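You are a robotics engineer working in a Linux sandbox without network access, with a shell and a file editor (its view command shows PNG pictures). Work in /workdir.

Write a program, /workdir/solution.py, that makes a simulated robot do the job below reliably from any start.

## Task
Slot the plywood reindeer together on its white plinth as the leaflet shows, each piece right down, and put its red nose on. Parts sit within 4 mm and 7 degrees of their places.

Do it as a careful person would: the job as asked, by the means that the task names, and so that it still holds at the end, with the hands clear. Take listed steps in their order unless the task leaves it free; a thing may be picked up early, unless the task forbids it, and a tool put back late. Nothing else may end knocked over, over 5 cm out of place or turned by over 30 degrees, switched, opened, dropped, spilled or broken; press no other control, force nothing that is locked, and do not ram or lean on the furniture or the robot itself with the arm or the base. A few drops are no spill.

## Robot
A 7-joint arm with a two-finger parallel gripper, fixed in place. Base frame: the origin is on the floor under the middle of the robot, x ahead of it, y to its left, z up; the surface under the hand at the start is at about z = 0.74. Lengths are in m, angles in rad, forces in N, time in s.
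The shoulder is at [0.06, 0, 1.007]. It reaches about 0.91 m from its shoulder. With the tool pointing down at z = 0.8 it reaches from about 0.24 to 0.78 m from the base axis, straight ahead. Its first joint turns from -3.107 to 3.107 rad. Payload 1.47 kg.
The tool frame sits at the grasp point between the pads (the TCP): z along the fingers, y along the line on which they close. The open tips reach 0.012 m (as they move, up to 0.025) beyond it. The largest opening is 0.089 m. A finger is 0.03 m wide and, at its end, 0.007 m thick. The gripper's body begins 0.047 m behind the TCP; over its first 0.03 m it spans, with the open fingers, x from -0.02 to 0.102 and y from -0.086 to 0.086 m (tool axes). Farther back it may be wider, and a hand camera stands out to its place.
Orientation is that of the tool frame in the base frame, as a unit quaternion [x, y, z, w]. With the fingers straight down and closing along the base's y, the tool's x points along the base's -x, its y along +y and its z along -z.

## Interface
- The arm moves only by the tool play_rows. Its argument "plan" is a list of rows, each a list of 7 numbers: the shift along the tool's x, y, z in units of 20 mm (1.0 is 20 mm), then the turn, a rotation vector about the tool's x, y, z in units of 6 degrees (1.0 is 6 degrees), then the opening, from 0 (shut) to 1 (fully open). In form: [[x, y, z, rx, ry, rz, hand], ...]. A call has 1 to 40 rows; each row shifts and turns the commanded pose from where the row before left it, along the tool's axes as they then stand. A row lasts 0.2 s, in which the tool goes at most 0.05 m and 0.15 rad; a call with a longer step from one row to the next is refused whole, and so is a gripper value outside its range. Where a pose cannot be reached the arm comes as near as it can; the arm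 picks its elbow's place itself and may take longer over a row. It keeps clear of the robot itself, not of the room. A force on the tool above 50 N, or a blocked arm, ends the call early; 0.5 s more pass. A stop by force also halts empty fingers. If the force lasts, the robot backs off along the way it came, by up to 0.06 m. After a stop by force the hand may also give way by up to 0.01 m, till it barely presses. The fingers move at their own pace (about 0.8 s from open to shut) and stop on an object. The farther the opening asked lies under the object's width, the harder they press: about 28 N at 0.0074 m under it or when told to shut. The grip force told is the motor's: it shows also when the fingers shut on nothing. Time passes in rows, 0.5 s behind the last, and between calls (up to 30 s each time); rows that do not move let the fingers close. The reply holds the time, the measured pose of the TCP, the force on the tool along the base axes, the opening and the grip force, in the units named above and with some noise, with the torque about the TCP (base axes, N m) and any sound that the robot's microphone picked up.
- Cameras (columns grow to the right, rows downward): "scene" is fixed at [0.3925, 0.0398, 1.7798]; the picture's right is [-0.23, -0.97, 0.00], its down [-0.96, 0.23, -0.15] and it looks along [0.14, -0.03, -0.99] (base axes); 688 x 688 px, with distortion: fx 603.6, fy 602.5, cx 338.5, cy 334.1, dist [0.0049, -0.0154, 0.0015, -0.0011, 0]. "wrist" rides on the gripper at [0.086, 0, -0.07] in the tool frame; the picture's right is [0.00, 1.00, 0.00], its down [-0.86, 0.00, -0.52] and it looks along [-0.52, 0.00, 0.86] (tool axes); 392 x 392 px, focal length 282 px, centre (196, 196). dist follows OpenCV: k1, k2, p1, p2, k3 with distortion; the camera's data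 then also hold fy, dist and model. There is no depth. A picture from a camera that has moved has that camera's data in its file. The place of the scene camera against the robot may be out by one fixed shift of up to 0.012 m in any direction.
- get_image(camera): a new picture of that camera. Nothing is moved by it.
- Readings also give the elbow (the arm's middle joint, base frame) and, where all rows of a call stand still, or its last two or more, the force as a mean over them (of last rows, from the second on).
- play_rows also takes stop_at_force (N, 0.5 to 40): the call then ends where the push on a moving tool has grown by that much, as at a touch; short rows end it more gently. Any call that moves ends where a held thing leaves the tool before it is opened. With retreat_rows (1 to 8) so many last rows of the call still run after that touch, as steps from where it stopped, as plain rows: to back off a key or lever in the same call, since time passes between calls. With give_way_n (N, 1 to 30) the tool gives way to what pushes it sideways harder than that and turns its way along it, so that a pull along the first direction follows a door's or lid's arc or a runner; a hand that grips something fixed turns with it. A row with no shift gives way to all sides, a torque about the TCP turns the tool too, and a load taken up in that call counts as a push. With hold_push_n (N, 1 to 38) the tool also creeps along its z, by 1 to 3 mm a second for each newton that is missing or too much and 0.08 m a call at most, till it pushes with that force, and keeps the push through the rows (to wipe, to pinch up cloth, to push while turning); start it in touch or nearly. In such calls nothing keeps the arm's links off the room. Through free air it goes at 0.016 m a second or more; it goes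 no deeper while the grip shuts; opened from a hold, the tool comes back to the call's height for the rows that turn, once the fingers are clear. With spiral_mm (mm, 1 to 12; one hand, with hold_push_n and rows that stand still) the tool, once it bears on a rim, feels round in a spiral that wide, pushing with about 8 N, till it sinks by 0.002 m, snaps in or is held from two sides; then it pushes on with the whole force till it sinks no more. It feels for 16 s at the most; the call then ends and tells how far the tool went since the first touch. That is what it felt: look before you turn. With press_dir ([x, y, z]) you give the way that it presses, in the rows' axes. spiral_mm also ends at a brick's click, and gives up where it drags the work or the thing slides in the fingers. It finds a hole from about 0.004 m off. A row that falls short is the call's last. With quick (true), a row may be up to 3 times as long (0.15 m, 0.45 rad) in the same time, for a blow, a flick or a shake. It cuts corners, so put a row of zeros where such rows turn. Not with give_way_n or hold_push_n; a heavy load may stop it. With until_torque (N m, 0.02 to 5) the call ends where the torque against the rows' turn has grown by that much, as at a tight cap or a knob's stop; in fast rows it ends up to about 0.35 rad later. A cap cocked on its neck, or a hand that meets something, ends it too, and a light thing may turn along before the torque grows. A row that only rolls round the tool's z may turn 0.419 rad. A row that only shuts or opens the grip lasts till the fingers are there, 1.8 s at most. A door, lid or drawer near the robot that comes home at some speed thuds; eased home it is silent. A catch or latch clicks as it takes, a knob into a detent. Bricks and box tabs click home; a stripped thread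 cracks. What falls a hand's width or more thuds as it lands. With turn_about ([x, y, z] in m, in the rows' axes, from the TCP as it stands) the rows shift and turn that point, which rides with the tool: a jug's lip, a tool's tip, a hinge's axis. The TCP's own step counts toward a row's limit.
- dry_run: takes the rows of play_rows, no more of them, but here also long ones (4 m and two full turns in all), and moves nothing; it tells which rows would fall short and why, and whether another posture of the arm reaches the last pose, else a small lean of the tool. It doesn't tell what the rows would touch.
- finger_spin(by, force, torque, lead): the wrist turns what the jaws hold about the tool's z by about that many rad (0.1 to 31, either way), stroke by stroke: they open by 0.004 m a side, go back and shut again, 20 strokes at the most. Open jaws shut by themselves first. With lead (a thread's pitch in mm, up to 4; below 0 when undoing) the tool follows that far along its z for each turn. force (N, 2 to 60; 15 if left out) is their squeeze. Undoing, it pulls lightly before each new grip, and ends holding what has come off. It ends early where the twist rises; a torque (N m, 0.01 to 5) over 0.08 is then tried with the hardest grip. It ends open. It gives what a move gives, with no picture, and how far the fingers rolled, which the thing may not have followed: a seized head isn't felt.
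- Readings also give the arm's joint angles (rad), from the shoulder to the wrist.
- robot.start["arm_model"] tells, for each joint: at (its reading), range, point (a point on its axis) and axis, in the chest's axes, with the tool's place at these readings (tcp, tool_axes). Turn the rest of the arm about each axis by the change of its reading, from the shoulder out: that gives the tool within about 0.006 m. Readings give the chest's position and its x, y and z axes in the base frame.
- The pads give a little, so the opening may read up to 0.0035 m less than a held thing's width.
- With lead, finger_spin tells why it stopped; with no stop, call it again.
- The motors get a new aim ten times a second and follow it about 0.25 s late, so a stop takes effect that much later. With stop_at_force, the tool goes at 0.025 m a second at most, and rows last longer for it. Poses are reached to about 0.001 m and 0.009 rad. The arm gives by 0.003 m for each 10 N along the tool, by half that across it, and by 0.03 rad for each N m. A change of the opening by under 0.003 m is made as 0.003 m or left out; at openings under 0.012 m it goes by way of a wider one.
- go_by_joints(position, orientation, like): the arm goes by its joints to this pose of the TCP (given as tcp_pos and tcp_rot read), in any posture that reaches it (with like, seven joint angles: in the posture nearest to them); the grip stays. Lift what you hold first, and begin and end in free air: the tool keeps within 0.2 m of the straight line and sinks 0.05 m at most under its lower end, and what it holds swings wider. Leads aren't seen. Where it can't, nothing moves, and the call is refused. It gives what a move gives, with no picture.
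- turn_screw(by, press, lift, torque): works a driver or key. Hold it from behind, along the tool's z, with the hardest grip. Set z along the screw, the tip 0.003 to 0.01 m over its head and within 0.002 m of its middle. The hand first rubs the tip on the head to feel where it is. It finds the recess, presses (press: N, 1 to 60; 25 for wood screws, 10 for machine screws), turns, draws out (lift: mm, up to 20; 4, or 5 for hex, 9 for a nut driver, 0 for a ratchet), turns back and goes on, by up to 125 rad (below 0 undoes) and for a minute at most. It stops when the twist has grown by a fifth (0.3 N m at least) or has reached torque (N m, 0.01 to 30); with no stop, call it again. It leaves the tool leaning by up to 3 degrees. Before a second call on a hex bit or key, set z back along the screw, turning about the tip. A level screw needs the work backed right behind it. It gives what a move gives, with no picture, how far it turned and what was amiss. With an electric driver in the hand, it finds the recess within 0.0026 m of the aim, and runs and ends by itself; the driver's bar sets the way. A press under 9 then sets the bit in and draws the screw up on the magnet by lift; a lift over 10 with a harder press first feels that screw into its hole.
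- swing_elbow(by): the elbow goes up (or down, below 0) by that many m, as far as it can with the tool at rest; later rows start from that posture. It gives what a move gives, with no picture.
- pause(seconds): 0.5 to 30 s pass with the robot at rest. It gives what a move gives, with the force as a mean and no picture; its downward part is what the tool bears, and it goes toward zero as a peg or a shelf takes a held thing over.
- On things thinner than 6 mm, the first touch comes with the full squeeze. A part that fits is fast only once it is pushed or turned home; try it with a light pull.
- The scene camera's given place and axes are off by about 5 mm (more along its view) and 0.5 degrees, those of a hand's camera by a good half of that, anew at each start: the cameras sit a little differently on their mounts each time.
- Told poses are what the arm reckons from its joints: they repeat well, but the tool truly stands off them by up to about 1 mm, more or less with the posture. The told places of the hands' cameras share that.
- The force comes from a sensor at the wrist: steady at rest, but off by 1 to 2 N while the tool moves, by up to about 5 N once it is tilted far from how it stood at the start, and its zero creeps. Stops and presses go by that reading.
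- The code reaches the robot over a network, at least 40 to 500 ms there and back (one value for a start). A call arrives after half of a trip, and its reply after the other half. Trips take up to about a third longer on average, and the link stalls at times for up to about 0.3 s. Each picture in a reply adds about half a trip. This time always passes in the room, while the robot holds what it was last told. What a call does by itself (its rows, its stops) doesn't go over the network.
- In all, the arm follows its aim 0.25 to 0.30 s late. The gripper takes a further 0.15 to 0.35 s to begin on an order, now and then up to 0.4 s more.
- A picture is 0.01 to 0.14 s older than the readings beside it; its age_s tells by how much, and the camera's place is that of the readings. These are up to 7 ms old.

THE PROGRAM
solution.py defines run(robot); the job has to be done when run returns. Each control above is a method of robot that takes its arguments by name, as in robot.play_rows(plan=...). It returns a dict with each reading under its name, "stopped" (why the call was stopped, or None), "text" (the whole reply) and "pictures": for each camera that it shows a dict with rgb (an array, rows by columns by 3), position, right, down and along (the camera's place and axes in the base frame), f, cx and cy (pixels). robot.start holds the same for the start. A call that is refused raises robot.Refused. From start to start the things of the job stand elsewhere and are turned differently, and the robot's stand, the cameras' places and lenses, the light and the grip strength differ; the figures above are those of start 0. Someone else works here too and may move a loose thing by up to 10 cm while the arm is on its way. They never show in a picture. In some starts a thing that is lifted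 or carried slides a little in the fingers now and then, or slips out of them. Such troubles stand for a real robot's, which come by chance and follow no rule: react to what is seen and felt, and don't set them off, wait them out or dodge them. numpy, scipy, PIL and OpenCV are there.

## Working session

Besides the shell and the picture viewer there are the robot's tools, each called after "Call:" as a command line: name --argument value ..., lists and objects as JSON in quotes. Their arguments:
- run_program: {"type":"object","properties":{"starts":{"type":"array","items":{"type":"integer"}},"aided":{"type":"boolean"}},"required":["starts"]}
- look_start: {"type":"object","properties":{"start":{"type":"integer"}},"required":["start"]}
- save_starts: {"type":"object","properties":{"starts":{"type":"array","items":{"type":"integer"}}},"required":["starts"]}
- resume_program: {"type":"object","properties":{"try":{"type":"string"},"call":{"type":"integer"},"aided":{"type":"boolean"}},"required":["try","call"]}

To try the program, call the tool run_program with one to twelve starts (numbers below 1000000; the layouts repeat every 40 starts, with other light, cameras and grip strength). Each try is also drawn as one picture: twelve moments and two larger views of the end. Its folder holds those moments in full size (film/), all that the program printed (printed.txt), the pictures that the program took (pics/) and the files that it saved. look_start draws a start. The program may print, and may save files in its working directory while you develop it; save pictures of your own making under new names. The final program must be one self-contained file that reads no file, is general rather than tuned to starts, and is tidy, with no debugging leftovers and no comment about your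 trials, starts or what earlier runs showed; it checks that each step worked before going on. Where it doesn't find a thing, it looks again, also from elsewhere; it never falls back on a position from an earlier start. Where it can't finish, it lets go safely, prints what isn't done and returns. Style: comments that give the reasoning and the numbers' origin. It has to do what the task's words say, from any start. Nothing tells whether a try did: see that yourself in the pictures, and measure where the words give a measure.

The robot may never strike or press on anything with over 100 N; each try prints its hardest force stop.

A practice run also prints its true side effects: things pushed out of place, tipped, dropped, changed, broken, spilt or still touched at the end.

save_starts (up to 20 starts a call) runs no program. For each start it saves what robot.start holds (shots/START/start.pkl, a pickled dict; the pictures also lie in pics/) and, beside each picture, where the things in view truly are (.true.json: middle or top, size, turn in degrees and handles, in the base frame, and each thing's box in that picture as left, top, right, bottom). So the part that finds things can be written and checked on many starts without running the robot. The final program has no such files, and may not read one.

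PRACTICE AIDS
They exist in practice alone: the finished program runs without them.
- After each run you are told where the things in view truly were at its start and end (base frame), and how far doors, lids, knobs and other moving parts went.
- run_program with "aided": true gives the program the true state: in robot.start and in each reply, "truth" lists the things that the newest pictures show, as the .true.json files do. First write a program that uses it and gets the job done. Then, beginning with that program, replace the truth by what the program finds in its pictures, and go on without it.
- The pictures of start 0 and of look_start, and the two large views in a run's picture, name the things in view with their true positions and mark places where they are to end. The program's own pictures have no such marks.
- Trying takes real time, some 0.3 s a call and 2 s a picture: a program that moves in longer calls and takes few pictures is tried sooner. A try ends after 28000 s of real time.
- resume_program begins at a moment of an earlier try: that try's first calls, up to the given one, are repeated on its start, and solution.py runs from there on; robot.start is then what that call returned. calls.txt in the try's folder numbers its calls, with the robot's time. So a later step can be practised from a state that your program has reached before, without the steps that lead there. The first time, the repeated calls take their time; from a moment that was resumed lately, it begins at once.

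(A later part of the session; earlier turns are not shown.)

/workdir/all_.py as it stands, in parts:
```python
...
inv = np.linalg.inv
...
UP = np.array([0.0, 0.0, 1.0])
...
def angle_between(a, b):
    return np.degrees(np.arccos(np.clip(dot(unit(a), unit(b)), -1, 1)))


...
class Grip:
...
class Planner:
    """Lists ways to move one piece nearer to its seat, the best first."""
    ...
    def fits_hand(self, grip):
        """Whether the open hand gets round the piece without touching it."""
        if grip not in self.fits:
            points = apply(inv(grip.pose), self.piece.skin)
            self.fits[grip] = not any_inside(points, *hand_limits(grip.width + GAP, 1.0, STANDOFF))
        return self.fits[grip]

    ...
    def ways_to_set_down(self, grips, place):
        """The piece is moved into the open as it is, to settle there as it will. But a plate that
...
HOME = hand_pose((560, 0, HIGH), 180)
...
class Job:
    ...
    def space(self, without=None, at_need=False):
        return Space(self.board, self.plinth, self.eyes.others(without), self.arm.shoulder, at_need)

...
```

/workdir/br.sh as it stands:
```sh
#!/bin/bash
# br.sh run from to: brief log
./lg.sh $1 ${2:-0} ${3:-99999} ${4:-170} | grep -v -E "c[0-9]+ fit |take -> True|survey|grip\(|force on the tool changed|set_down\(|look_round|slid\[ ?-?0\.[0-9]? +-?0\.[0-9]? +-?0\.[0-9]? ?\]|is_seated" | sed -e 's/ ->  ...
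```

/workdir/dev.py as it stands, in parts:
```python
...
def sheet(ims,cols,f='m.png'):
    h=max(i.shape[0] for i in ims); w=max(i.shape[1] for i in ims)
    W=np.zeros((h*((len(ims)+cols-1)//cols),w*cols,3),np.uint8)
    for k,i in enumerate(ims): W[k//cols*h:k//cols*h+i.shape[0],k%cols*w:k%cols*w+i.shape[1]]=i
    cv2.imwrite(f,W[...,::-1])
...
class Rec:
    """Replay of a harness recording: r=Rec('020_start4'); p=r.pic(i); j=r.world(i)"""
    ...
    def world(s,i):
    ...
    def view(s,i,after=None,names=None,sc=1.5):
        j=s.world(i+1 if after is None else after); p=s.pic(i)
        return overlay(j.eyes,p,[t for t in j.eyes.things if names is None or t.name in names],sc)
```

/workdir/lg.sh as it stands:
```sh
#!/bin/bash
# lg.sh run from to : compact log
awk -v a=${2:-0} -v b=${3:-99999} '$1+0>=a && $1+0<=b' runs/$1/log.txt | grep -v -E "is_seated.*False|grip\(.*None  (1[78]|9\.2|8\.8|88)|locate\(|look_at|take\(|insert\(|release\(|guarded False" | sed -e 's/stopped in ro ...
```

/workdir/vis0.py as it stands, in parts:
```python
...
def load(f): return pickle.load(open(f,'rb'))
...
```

```bash
cd /workdir && ./br.sh 036_start34 | tail -60 | cut -c1-200; python3 - <<'EOF'
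import pickle,numpy as np
np.set_printoptions(precision=2,suppress=True,linewidth=200)
d=pickle.load(open('/workdir/runs/036_start34/rec.pkl','rb')); J=d['joints']
k=np.flatnonzero(J[:,7]<0)[0]
print(J[k-5:k+4]); print(J[-8:])
EOF
```

```text
1182.4 c874 raise_elbow(78.68) 
1182.4 c876 !dry would fall short: row 13, 14, 15, 16, 17 (row 13: joint 6 at its end (1 is at the shoulder); short by 0.004 m and 0.087 rad; another posture of the arm r
1182.4 c877 !dry would fall short: row 18, 19, 20, 21 (row 18: joint 6, 7 at its end (1 is at the shoulder); short by 0.003 m and 0.052 rad; another posture of the arm re
1187.9 c880 !short row 1
1188.8 c880 raise_elbow(189.08) 
1188.8 c881 locate nose: [ 409.8 -297.2 750.8] yaw44.0 tilt0.0 err[ 0.8 -0.2 1.8] T tilt0
1191.0 c884 !short row 1
1192.0 c884 raise_elbow(169.98) 
1197.1 c888 !short row 1
1198.0 c888 raise_elbow(194.23) 
1198.0 c890 !dry would fall short: row 1 (row 1: joint 5, 6 at its end (1 is at the shoulder); short by 0.003 m and 0.017 rad; another posture of the arm reaches the last
1198.0 c891 !dry would fall short: row 1, 2 (row 1: joint 5, 6 at its end (1 is at the shoulder); short by 0.014 m and 0.122 rad; another posture of the arm reaches the l
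1198.0 c892 !dry would fall short: row 1, 2, 3, 4, 5, 6, 7 (row 1: joint 5, 6 at its end (1 is at the shoulder); short by 0.006 m and 0.07 rad; another posture of the arm
1201.0 c895 !short row 1
1202.0 c895 raise_elbow(130.52) 
1202.0 c897 !dry would fall short: row 12, 13, 14, 15, 16, 17, 18 (row 12: joint 6 at its end (1 is at the shoulder); short by 0.004 m and 0.07 rad; another posture of th
1202.0 c898 !dry would fall short: row 21, 22, 23, 24 (row 21: joint 6, 7 at its end (1 is at the shoulder); short by 0.004 m and 0.07 rad; another posture of the arm rea
1202.0 c899 !dry would fall short: row 9, 10, 11, 12, 13, 14, 15, 16, 17, 18, 19, 20 (row 9: joint 5, 6 at its end (1 is at the shoulder); short by 0.006 m and 0.087 rad;
1202.0 c900 !dry would fall short: row 15, 16, 17, 18, 19, 20, 21, 22, 23, 24, 25 (row 15: joint 5, 6 at its end (1 is at the shoulder); short by 0.004 m and 0.052 rad; a
1202.0 c901 !dry would fall short: row 6, 7, 8, 9, 10, 11, 12, 13, 14 (row 6: joint 6 at its end (1 is at the shoulder); short by 0.005 m and 0.07 rad; another posture of
1202.0 c902 !dry would fall short: row 24, 25, 26, 27, 28 (row 24: joint 6, 7 at its end (1 is at the shoulder); short by 0.003 m and 0.07 rad; another posture of the arm
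1202.0 c903 !dry would fall short: row 27, 28, 29, 30, 31, 32, 33 (row 27: joint 6, 7 at its end (1 is at the shoulder); short by 0.003 m and 0.087 rad; another posture o
1207.1 c906 !short row 1
1208.3 c906 raise_elbow(92.30) 
1208.3 c908 !dry would fall short: row 36, 37, 38, 39, 40 (row 36: joint 7 at its end (1 is at the shoulder); short by 0.002 m and 0.07 rad; another posture of the arm re
1208.3 c909 !dry would fall short: row 33, 34, 35, 36, 37, 38, 39, 40 (row 33: joint 7 at its end (1 is at the shoulder); short by 0.002 m and 0.052 rad; another posture 
1211.3 c912 !short row 1
1212.6 c912 raise_elbow(172.60) 
1215.6 c916 !short row 1
1216.8 c916 raise_elbow(184.13) 
1216.8 c917 find_axis(nose, [#188 #189 #190 #191 #192 #193]) nose: [ 409.1 -297.2 750.5] yaw-4.2 tilt46.9 err[ 0.1 -0.2 1.5] T tilt0
1216.8 c918 !dry would fall short: row 20, 21, 22, 23, 24 (row 20: joint 2, 7 at its end (1 is at the shoulder); short by 0.001 m and 0.052 rad; another posture of the ar
1216.8 c919 !dry would fall short: row 16, 17, 18, 19, 20, 21, 22, 23, 24, 25, 26, 27, 28, 29, 30, 31 (row 16: joint 2, 6, 7 at its end (1 is at the shoulder); short by 0
1216.8 c920 !dry would fall short: row 35, 36, 37, 38, 39, 40 (row 35: joint 2, 7 at its end (1 is at the shoulder); short by 0.001 m and 0.122 rad; another posture of th
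1216.8 c921 !dry would fall short: row 25 (row 25: joint 6, 7 at its end (1 is at the shoulder); short by 0.002 m and 0.087 rad; another posture of the arm reaches the la
1216.8 c922 !dry would fall short: row 34, 35, 36, 37, 38, 39, 40 (row 34: joint 2, 7 at its end (1 is at the shoulder); short by 0.001 m and 0.105 rad; another posture o
1216.8 c923 !dry would fall short: row 20, 21, 22, 23, 24, 25, 26, 27, 28, 29, 30, 31 (row 20: joint 6, 7 at its end (1 is at the shoulder); short by 0.002 m and 0.14 rad
1228.1 c928 !short row 1
1229.0 c928 raise_elbow(138.53) 
1240.3 c938 !short row 1
1241.2 c938 raise_elbow(162.76) 
1241.2 c940 !short row 3 (row 3: joint 6, 7 at its end (1 is at the shoulder); short by 0.005 m and 0.017 rad)
1245.9 c941 guarded True off [-1. 1.9 1.5] [0.3 0.7 0.7]
1247.2 c943 !short row 2 (row 2: joint 6, 7 at its end (1 is at the shoulder); short by 0.012 m and 0.0 rad)
1248.2 c943 release RAISED Setback('the arm fell short of its goal')
1248.2 c943 set_down RAISED Setback('the arm fell short of its goal')
1248.2 c944 !short row 1 (row 1: joint 6, 7 at its end (1 is at the shoulder); short by 0.007 m and 0.0 rad)
1249.0 c945 !short row 1 (row 1: joint 6, 7 at its end (1 is at the shoulder); short by 0.02 m and 0.0 rad)
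1249.9 c946 !short row 1 (row 1: joint 6, 7 at its end (1 is at the shoulder); short by 0.005 m and 0.0 rad)
1250.8 c947 !short row 1 (row 1: joint 6, 7 at its end (1 is at the shoulder); short by 0.022 m and 0.0 rad)
1251.7 c948 !short row 1 (row 1: joint 6, 7 at its end (1 is at the shoulder); short by 0.005 m and 0.0 rad)
1252.5 c949 !short row 1 (row 1: joint 6, 7 at its end (1 is at the shoulder); short by 0.029 m and 0.0 rad)
1253.5 c950 !short row 1 (row 1: joint 6, 7 at its end (1 is at the shoulder); short by 0.007 m and 0.0 rad)
1254.3 c951 !short row 1 (row 1: joint 6, 7 at its end (1 is at the shoulder); short by 0.025 m and 0.0 rad)
1255.2 c952 !short row 1 (row 1: joint 6, 7 at its end (1 is at the shoulder); short by 0.007 m and 0.0 rad)
1256.0 c953 !short row 1 (row 1: joint 6, 7 at its end (1 is at the shoulder); short by 0.031 m and 0.0 rad)
1256.9 c954 !short row 1 (row 1: joint 6, 7 at its end (1 is at the shoulder); short by 0.005 m and 0.0 rad)
1257.7 c954 finish()
1257.7 c955 !short row 1 (row 1: joint 6, 7 at its end (1 is at the shoulder); short by 0.029 m and 0.0 rad)
1258.6 c955 END cpu 76
[[226.   363.8   -0.93   0.47   0.03   2.11   1.29   0.96  -1.86   0.49  -0.3    0.81   0.17  -0.14   1.25]
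 [228.   365.3   -0.93   0.47   0.03   2.11   1.29   0.96  -1.87   0.49  -0.3    0.81   0.17  -0.14   1.24]
 [229.   368.1   -0.89   0.54   0.07   2.07   1.37   0.91  -1.9    0.52  -0.28   0.78   0.18  -0.15   1.23]
 [230.   369.6   -0.89   0.55   0.07   2.07   1.37   0.9   -1.9    0.52  -0.28   0.78   0.19  -0.15   1.23]
 [232.   371.9   -0.89   0.48   0.06   2.09   1.34   0.92  -1.84   0.52  -0.28   0.81   0.18  -0.14   1.24]
 [235.   379.9   -1.48  -1.24   1.76   2.21   2.35  -0.37  -2.56   0.54  -0.03   1.01   0.09   0.28   1.09]
 [236.   381.9   -2.18  -0.47   2.65   2.33   1.44  -1.18  -2.03   0.54  -0.03   1.01   0.18   0.13   1.25]
 [237.   384.4   -2.15  -0.57   2.61   2.34   1.45  -1.13  -1.93   0.54  -0.03   0.98   0.19   0.15   1.23]
 [239.   386.3   -2.09  -0.59   2.57   2.35   1.44  -1.1   -1.9    0.55  -0.02   0.97   0.18   0.16   1.22]]
[[ 948.   1252.5    -0.83    1.15    0.48    0.91    2.71   -1.65   -3.05    0.41   -0.29    0.83    0.27   -0.2     1.08]
 [ 949.   1253.5    -0.84    1.12    0.48    0.94    2.71   -1.66   -3.05    0.4    -0.29    0.84    0.27   -0.2     1.09]
 [ 950.   1254.3    -0.84    1.11    0.49    0.94    2.71   -1.65   -3.05    0.4    -0.29    0.84    0.27   -0.2     1.09]
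 [ 951.   1255.2    -0.85    1.09    0.5     0.96    2.71   -1.67   -3.04    0.4    -0.28    0.86    0.26   -0.19    1.1 ]
 [ 952.   1256.     -0.85    1.08    0.5     0.96    2.71   -1.66   -3.04    0.4    -0.28    0.86    0.26   -0.19    1.11]
 [ 953.   1256.9    -0.84    1.04    0.44    0.98    2.76   -1.66   -3.07    0.4    -0.28    0.87    0.26   -0.19    1.11]
 [ 954.   1257.7    -0.84    1.03    0.45    0.98    2.76   -1.66   -3.06    0.4    -0.28    0.87    0.26   -0.19    1.12]
 [ 955.   1258.6    -0.85    1.      0.45    1.01    2.77   -1.65   -3.06    0.4    -0.28    0.88    0.26   -0.19    1.12]]
```

```bash
cd /workdir; ./lg.sh 036_start34 355 400 220; cat > t36.py <<'EOF'
import pickle,glob,numpy as np
np.set_printoptions(precision=2,suppress=True,linewidth=200)
for f in sorted(glob.glob('runs/03[2-6]*/rec.pkl')):
    J=pickle.load(open(f,'rb')).get('joints')
    if J is None or not len(J): continue
    q=J[:,2:9]; print(f.split('/')[1].ljust(12),q.min(0),q.max(0))
EOF
python3 t36.py; python3 -c "
import pickle
d=pickle.load(open('/workdir/shots/0/start.pkl','rb')); print(d['arm_model']['range'])"
```

```text
 355.4 c222 fit ears [#54 #55] 0.92 moved[ 0.5 -0.6 -1.1 3.5 0.1 0.3]
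 355.4 c222 fit antlers [#54 #55] 0.86 moved[-0.4 -0.3 0.1 0.2 0.1 0.7]
 355.4 c222 locate -> None ears: [ 557.3 -263.1 761.1] yaw179.8 tilt116.5 err[ 0.3 -0.1 1.1] T:yaw90.0 tilt118
 355.4 c223 choose(ears) -> <SEAT grip(w18 c84 tip[19.5 -9.1 20.5] z[-7. 7. -1.]) to [544.7 -23.7 949.3] spin53 lean84> 
 358.2 c224 grip(27.30) -> None 27.1
 363.8 c227 fit ears [#56] 0.91 moved[-0.4 -0.4 -0.1 0. -0. 0. ]
 369.6 c231 fit ears [#57] 0.85 moved[ 0.2 0.4 -0.4 0.1 0.9 -0.2]
 371.9 c232 take -> True 
 371.9 c233 fit ears [#58] 0.80 moved[ 0.4 0.3 -0.4 -0.1 0.2 0.5]
 371.9 c233 track(ears) -> #58 slid[ 0.4 0.3 -0.4] [-0.1 0.2 0.5] ears*: [ 557.1 -264.5 787.3] yaw178.7 tilt116.6 err[-0.9 -0.5 1.3] T:yaw89.0 tilt119
 379.9 c236 !short row 1
 381.9 c236 raise_elbow(212.35) -> None 
 384.4 c238 fit ears [#59] 0.70 moved[ 1.1 0.8 -2. -0.3 0.6 2.8]
 384.4 c238 track(ears) -> #59 slid[-7. 0.8 3.7] [ 0.3 0.6 -1.2] ears*: [578.7 -58.8 974.3] yaw178.2 tilt0.6 err[ 0.7 -4.8 -0.7] T:yaw-92.0 tilt2
 384.4 c238 fit plinth++++ [#59] 0.97 moved[ 0.3 0.7 -1.2 0. 0. -0.1]
 384.4 c238 fit body [#59] 0.97 moved[ 0.1 0.1 -0.1 0.2 0. 0. ]
 386.3 c240 !stopped row 9: the force on the tool changed by as much as was asked [-3.1 0. -0.9]
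 388.6 c240 guarded True off [ 0. -0. 7.7] [-3.1 0. -0.9]
 389.9 c241 grip(27.50) -> None 27.1
 391.7 c243 !dry would fall short: row 10, 11, 12, 13, 14, 15, 16, 17 (row 10: joint 3, 7 at its end (1 is at the shoulder); short by 0.005 m and 0.087 rad; another posture of the arm reaches the last pose)
 391.7 c244 !dry would fall short: row 11, 12, 13, 14, 15, 16, 17, 18, 19, 20 (row 11: joint 3, 7 at its end (1 is at the shoulder); short by 0.004 m and 0.07 rad; another posture of the arm reaches the last pose)
 391.7 c245 !dry would fall short: row 11, 12, 13, 14, 15, 16, 17, 18, 19, 20, 21 (row 11: joint 3, 7 at its end (1 is at the shoulder); short by 0.004 m and 0.087 rad; another posture of the arm reaches the last pose)
 391.7 c246 !dry would fall short: row 10, 11, 12, 13, 14, 15, 16, 17 (row 10: joint 3, 7 at its end (1 is at the shoulder); short by 0.006 m and 0.087 rad; another posture of the arm reaches the last pose)
 391.7 c247 !dry would fall short: row 11, 12, 13, 14, 15, 16, 17, 18 (row 11: joint 3, 7 at its end (1 is at the shoulder); short by 0.006 m and 0.105 rad; another posture of the arm reaches the last pose)
 391.7 c248 !dry would fall short: row 11, 12, 13, 14, 15, 16, 17, 18, 19, 20, 21, 22 (row 11: joint 3, 7 at its end (1 is at the shoulder); short by 0.005 m and 0.087 rad; another posture of the arm reaches the last pos
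 391.7 c249 !dry would fall short: row 12, 13, 14, 15, 16, 17, 18, 19, 20 (row 12: joint 3, 7 at its end (1 is at the shoulder); short by 0.005 m and 0.07 rad; another posture of the arm reaches the last pose)
 391.7 c250 !dry would fall short: row 12, 13, 14, 15, 16, 17, 18, 19 (row 12: joint 3, 7 at its end (1 is at the shoulder); short by 0.003 m and 0.052 rad; another posture of the arm reaches the last pose)
 391.7 c251 !dry would fall short: row 6, 7, 8, 9, 10, 11, 12, 13 (row 6: joint 3, 7 at its end (1 is at the shoulder); short by 0.008 m and 0.07 rad; another posture of the arm reaches the last pose)
 391.7 c252 !dry would fall short: row 7, 8, 9, 10, 11, 12, 13, 14, 15, 16 (row 7: joint 3, 7 at its end (1 is at the shoulder); short by 0.005 m and 0.052 rad; another posture of the arm reaches the last pose)
 391.7 c253 !dry would fall short: row 7, 8, 9, 10, 11, 12, 13, 14, 15, 16, 17 (row 7: joint 3, 7 at its end (1 is at the shoulder); short by 0.005 m and 0.052 rad; another posture of the arm reaches the last pose)
 391.7 c254 !dry would fall short: row 12, 13, 14, 15, 16, 17, 18, 19, 20, 21, 22, 23, 24, 25 (row 12: joint 3, 7 at its end (1 is at the shoulder); short by 0.003 m and 0.07 rad; another posture of the arm reaches the l
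 391.7 c255 !dry would fall short: row 9, 10, 11, 12, 13, 14, 15, 16, 17, 18, 19 (row 9: joint 3, 7 at its end (1 is at the shoulder); short by 0.004 m and 0.087 rad; another posture of the arm reaches the last pose)
 391.7 c256 !dry would fall short: row 11, 12, 13, 14, 15, 16, 17, 18, 19 (row 11: joint 7 at its end (1 is at the shoulder); short by 0.006 m and 0.105 rad; another posture of the arm reaches the last pose)
 391.7 c257 !dry would fall short: row 27, 28, 29, 30, 31, 32, 33, 34 (row 27: joint 1, 5 at its end (1 is at the shoulder); short by 0.003 m and 0.052 rad; another posture of the arm reaches the last pose)
 391.7 c258 !dry would fall short: row 12, 13, 14, 15, 16, 17, 18, 19, 20, 21, 22, 23, 24, 25, 26, 27 (row 12: joint 3, 7 at its end (1 is at the shoulder); short by 0.004 m and 0.087 rad; another posture of the arm reac
 391.7 c259 !dry would fall short: row 25, 26, 27, 28, 29, 30, 31, 32, 33, 34, 35, 36, 39 (row 25: joint 1, 5 at its end (1 is at the shoulder); short by 0.005 m and 0.087 rad; another posture of the arm reaches the last
 391.7 c260 !dry would fall short: row 26, 27, 28, 29, 30, 31, 32, 33, 34, 35, 36, 37, 38, 39, 40 (row 26: joint 1, 5 at its end (1 is at the shoulder); short by 0.006 m and 0.105 rad; another posture of the arm reaches 
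 391.7 c261 !dry would fall short: row 29, 30, 31, 32, 33, 34, 35, 36, 37, 38, 39, 40 (row 29: joint 1, 5 at its end (1 is at the shoulder); short by 0.003 m and 0.052 rad; another posture of the arm reaches the last pos
 391.7 c262 !dry would fall short: row 7, 8, 9, 10, 11, 12, 13, 14, 15, 16, 17, 18 (row 7: joint 7 at its end (1 is at the shoulder); short by 0.005 m and 0.052 rad; another posture of the arm reaches the last pose)
 391.7 c263 !dry would fall short: row 14, 15, 16, 17, 18, 19, 20 (row 14: joint 7 at its end (1 is at the shoulder); short by 0.005 m and 0.087 rad; another posture of the arm reaches the last pose)
 391.7 c264 !dry would fall short: row 31, 32 (row 31: joint 1, 5 at its end (1 is at the shoulder); short by 0.004 m and 0.07 rad; another posture of the arm reaches the last pose)
 391.7 c265 !dry would fall short: row 6, 7, 8, 9, 10, 11, 12, 13 (row 6: joint 3, 7 at its end (1 is at the shoulder); short by 0.009 m and 0.087 rad; another posture of the arm reaches the last pose)
 391.7 c266 !dry would fall short: row 24, 25, 26, 27, 28, 29 (row 24: joint 1, 5 at its end (1 is at the shoulder); short by 0.004 m and 0.07 rad; another posture of the arm reaches the last pose)
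032_start15  [-1.4  -0.74 -0.69  0.91 -0.98  0.38 -2.27] [0.99 1.04 0.7  2.5  0.72 1.75 1.97]
032_start16  [-0.56 -0.74 -0.75  0.87 -0.52  0.7  -2.52] [0.99 1.11 0.27 2.5  0.9  1.84 2.01]
032_start18  [-0.5  -0.74 -0.48  0.92 -0.66  0.47 -2.25] [1.   1.04 0.37 2.5  0.52 1.79 2.17]
032_start19  [-0.99 -0.74 -0.53  0.91 -0.65  0.72 -2.24] [0.99 1.04 0.52 2.5  0.54 1.64 2.25]
032_start20  [-1.17 -0.75 -0.52  0.88 -1.    0.61 -2.66] [0.98 1.14 1.05 2.5  1.14 1.82 2.1 ]
032_start22  [-1.   -0.74 -0.47  0.86 -0.66  0.6  -2.21] [0.99 1.08 0.72 2.5  0.54 1.83 2.35]
032_start23  [-1.01 -0.75 -0.3   0.82 -0.67  0.66 -2.4 ] [1.01 1.04 0.78 2.51 0.52 1.74 2.  ]
032_start24  [-0.98 -0.74 -0.61  0.93 -0.64  0.66 -2.47] [0.99 1.04 0.52 2.5  0.67 1.71 2.29]
033_start15  [-0.61 -0.74 -0.69  0.94 -1.36  0.37 -1.71] [1.   0.92 0.4  2.51 0.77 2.01 2.07]
034_start25  [-0.66 -0.74 -0.61  0.99 -0.72  0.68 -2.07] [0.99 0.93 0.6  2.51 0.56 1.79 2.3 ]
034_start26  [-0.92 -0.74 -0.46  0.85 -0.68  0.72 -2.29] [0.99 1.09 0.89 2.5  0.52 1.78 2.11]
034_start27  [-1.02 -0.73 -0.47  0.84 -0.71  0.73 -2.39] [0.99 1.12 0.81 2.5  0.53 1.76 2.03]
034_start28  [-0.98 -0.75 -0.49  0.83 -1.29  0.51 -2.38] [1.12 1.03 0.59 2.69 1.3  1.78 2.49]
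034_start29  [-0.97 -0.74 -0.63  0.78 -0.65  0.56 -2.38] [0.98 1.15 0.79 2.5  0.55 1.74 2.04]
034_start30  [-0.48 -0.74 -0.57  0.93 -0.66  0.72 -2.24] [0.99 1.04 0.36 2.5  0.75 1.77 2.18]
034_start31  [-1.34 -0.74 -0.52  0.68 -0.96  0.73 -2.47] [0.99 1.18 0.95 2.5  0.78 1.89 2.04]
034_start32  [-0.52 -0.74 -0.45  0.93 -0.66  0.46 -2.25] [1.   1.03 0.37 2.5  0.52 1.8  2.11]
034_start33  [-1.27 -0.74 -0.56  0.72 -1.26  0.4  -2.81] [1.   1.1  0.93 2.67 1.35 2.21 2.52]
034_start34  [-0.45 -0.74 -0.61  0.92 -0.73  0.73 -2.24] [0.98 1.03 0.47 2.5  0.78 1.77 2.19]
034_start35  [-0.54 -0.74 -0.44  0.9  -0.66  0.73 -2.23] [0.99 1.03 0.33 2.5  0.53 1.62 2.18]
034_start36  [-0.65 -0.74 -0.6   0.91 -0.66  0.73 -2.22] [0.99 1.04 0.37 2.5  0.52 1.65 2.27]
035_start16  [-0.99 -0.74 -0.49  1.02 -0.5   0.71 -2.56] [1.   0.86 0.52 2.5  0.57 1.67 1.74]
035_start20  [-0.98 -0.74 -0.52  0.86 -0.7   0.71 -2.27] [0.98 1.1  0.86 2.5  0.53 1.58 2.03]
035_start25  [-0.98 -0.74 -0.46  0.85 -0.69  0.71 -2.02] [0.98 0.94 0.59 2.5  0.98 1.85 2.14]
035_start27  [-0.98 -0.74 -0.61  0.81 -0.73  0.65 -2.19] [0.99 1.03 0.52 2.5  0.54 1.64 1.95]
035_start30  [-0.99 -0.74 -0.58  0.93 -0.66  0.73 -2.35] [0.99 1.05 0.52 2.5  0.52 1.64 1.95]
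035_start32  [-0.98 -0.74 -0.46  0.9  -0.65  0.72 -2.26] [1.   1.04 0.52 2.5  0.53 1.75 1.93]
036_start16  [-1.45 -0.74 -0.78  0.83 -1.25  0.38 -2.74] [1.   1.15 0.52 2.5  1.27 1.91 2.7 ]
036_start23  [-0.99 -0.75 -0.56  0.73 -0.8   0.62 -2.99] [0.99 1.13 0.67 2.51 1.8  2.02 2.25]
036_start25  [-0.99 -0.74 -0.61  0.83 -0.94  0.43 -2.4 ] [1.   1.07 0.87 2.6  1.11 1.96 2.63]
036_start27  [-0.99 -0.74 -0.61  0.7  -1.68  0.59 -2.41] [1.   1.07 0.76 2.56 0.84 1.87 2.84]
036_start29  [-0.98 -0.74 -0.63  0.93 -0.65  0.46 -2.36] [1.   1.03 0.63 2.5  0.8  1.62 2.4 ]
036_start30  [-1.3  -0.74 -0.58  0.67 -2.85  0.59 -2.25] [1.01 1.45 2.08 2.79 0.88 2.46 3.06]
036_start32  [-0.99 -0.75 -0.6   0.71 -1.35  0.46 -2.32] [1.   1.08 0.61 2.5  1.23 2.07 2.08]
036_start34  [-3.06 -1.24 -0.8   0.53 -1.15 -1.67 -3.07] [0.99 1.42 2.73 2.78 3.08 2.06 2.64]
[[-3.05433, 3.05433], [-2.02458, 2.05949], [-3.05433, 3.05433], [-0.05236, 3.15905], [-3.05433, 3.05433], [-1.65806, 3.10669], [-3.05433, 3.05433]]
```

```bash
cd /workdir && ./br.sh 036_start29 | tail -32 | cut -c1-220; cat > t37.py <<'EOF'
from dev import *
r=Rec('036_start29'); j=r.world(len(r.pics)-1); p=j.held; print(p.name,j.arm.width,p.pose)
g=Grip(inv(p.pose),j.arm.width); pl=Planner(p,j.space(p)); print('fits',pl.fits_hand(g))
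place=HOME@p.pose; print(place[:3,:3])
pl.fits[g]=True
print([ (t.short,angle_between(t.target[:3,2],UP)) for t in islice(pl.ways_to_set_down([g],place),4)])
sheet([r.view(i,sc=2) for i in range(len(r.pics)-9,len(r.pics)-5)],2)
EOF
python3 t37.py
```

```text
 29.6 c23 search(saddle, [#0 #1 #2 #3 #4 #5]) -> 0.83 (1.5s) saddle: [ 616. -244.1 772.5] yaw-179.8 tilt0.4 err[-1. 0.9 0.5] T tilt0
 29.6 c23 search(ears, [#0 #1 #2 #3 #4 #5]) -> 0.86 (1.4s) ears: [ 615.4 -309.3 765. ] yaw-0.2 tilt0.1 err[-1.6 0.7 1. ] T tilt0
 29.6 c23 search(nose, [#0 #1 #2 #3 #4 #5]) -> 1.00 nose: [ 735.7 -214.9 766.8] yaw76.0 tilt0.0 err[-1.3 0.1 0.8] T tilt0
 54.2 c29 locate front legs: [616.5 335.1 800.1] yaw-0.2 tilt0.2 err[-0.5 0.1 0.1] T tilt0
 97.0 c55 locate front legs: [632.1 -35.1 814.3] yaw-0.0 tilt0.1 err[ 0.1 -0.1 0.3] T tilt0
 107.4 c61 locate hind legs: [617.1 274.7 800.1] yaw-0.3 tilt0.0 err[ 0.1 -0.3 0.1] T tilt0
 128.3 c76 track(hind legs) -> #19 slid[-0.1 0.1 14.5] [ 0. 0. -0.] hind legs*: [631.4 54.7 821.4] yaw-0.4 tilt0.3 err[ -0.6 -0.3 -14.6] T tilt0
 149.1 c87 locate hind legs: [631.8 55.8 814.3] yaw-0.0 tilt0.3 err[-0.2 -0.2 0.3] T tilt0
 164.1 c94 locate body: [746.4 260.8 812.3] yaw-90.3 tilt0.1 err[-0.6 -1.2 0.3] T tilt0
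 213.5 c120 locate body: [630.7 -12.4 884.5] yaw-90.4 tilt0.3 err[-0.3 -0.4 0.5] T tilt0
 229.8 c126 locate saddle: [ 616.5 -244.7 772.3] yaw-179.5 tilt0.3 err[-0.5 0.3 0.3] T tilt0
 245.4 c138 !sound ['heard: thud, thud']
 253.3 c140 FORCED DROP saddle 0.77 [ 605.6 19.6 1015.9] spin-2 lean10
 285.7 c165 search(saddle, [#35 #36 #37 #38 #39 #40]) -> 0.99 (1.8s) saddle: [589.6 -21.2 798.7] yaw-100.9 tilt13.4 err[-1.4 0.8 0.7] T tilt13
 305.0 c172 locate saddle: [590.1 -22.4 798.1] yaw-100.8 tilt12.8 err[-0.9 -0.4 0.1] T tilt13
 323.4 c182 take -> False 
 323.4 c182 put_aside(saddle)
 334.2 c186 put_aside RAISED Setback('there is no room to set the saddle down')
 334.2 c186 put_aside(saddle)
 336.5 c189 put_aside RAISED Setback('there is no room to set the saddle down')
 336.5 c189 put_aside(saddle)
 338.8 c192 put_aside RAISED Setback('there is no room to set the saddle down')
 338.8 c192 put_aside(saddle)
 341.1 c195 put_aside RAISED Setback('there is no room to set the saddle down')
 341.1 c195 put_aside(saddle)
 343.4 c198 put_aside RAISED Setback('there is no room to set the saddle down')
 343.4 c198 put_aside(saddle)
 345.7 c201 put_aside RAISED Setback('there is no room to set the saddle down')
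 345.7 c201 finish()
 345.7 c201 put_aside(saddle)
 348.0 c204 put_aside RAISED Setback('there is no room to set the saddle down')
 350.3 c206 END cpu 28
saddle 9.2 [[ 0.7  -0.47 -0.54 -3.49]
 [-0.63 -0.75 -0.17 15.92]
 [-0.32  0.46 -0.83 54.79]
 [ 0.    0.    0.    1.  ]]
fits False
[[ 0.7  -0.47 -0.54]
 [ 0.63  0.75  0.17]
 [ 0.32 -0.46  0.83]]
[(np.float64(0.0), np.float64(44.513577987912306)), (np.float64(0.0), np.float64(44.513577987912306))]
```

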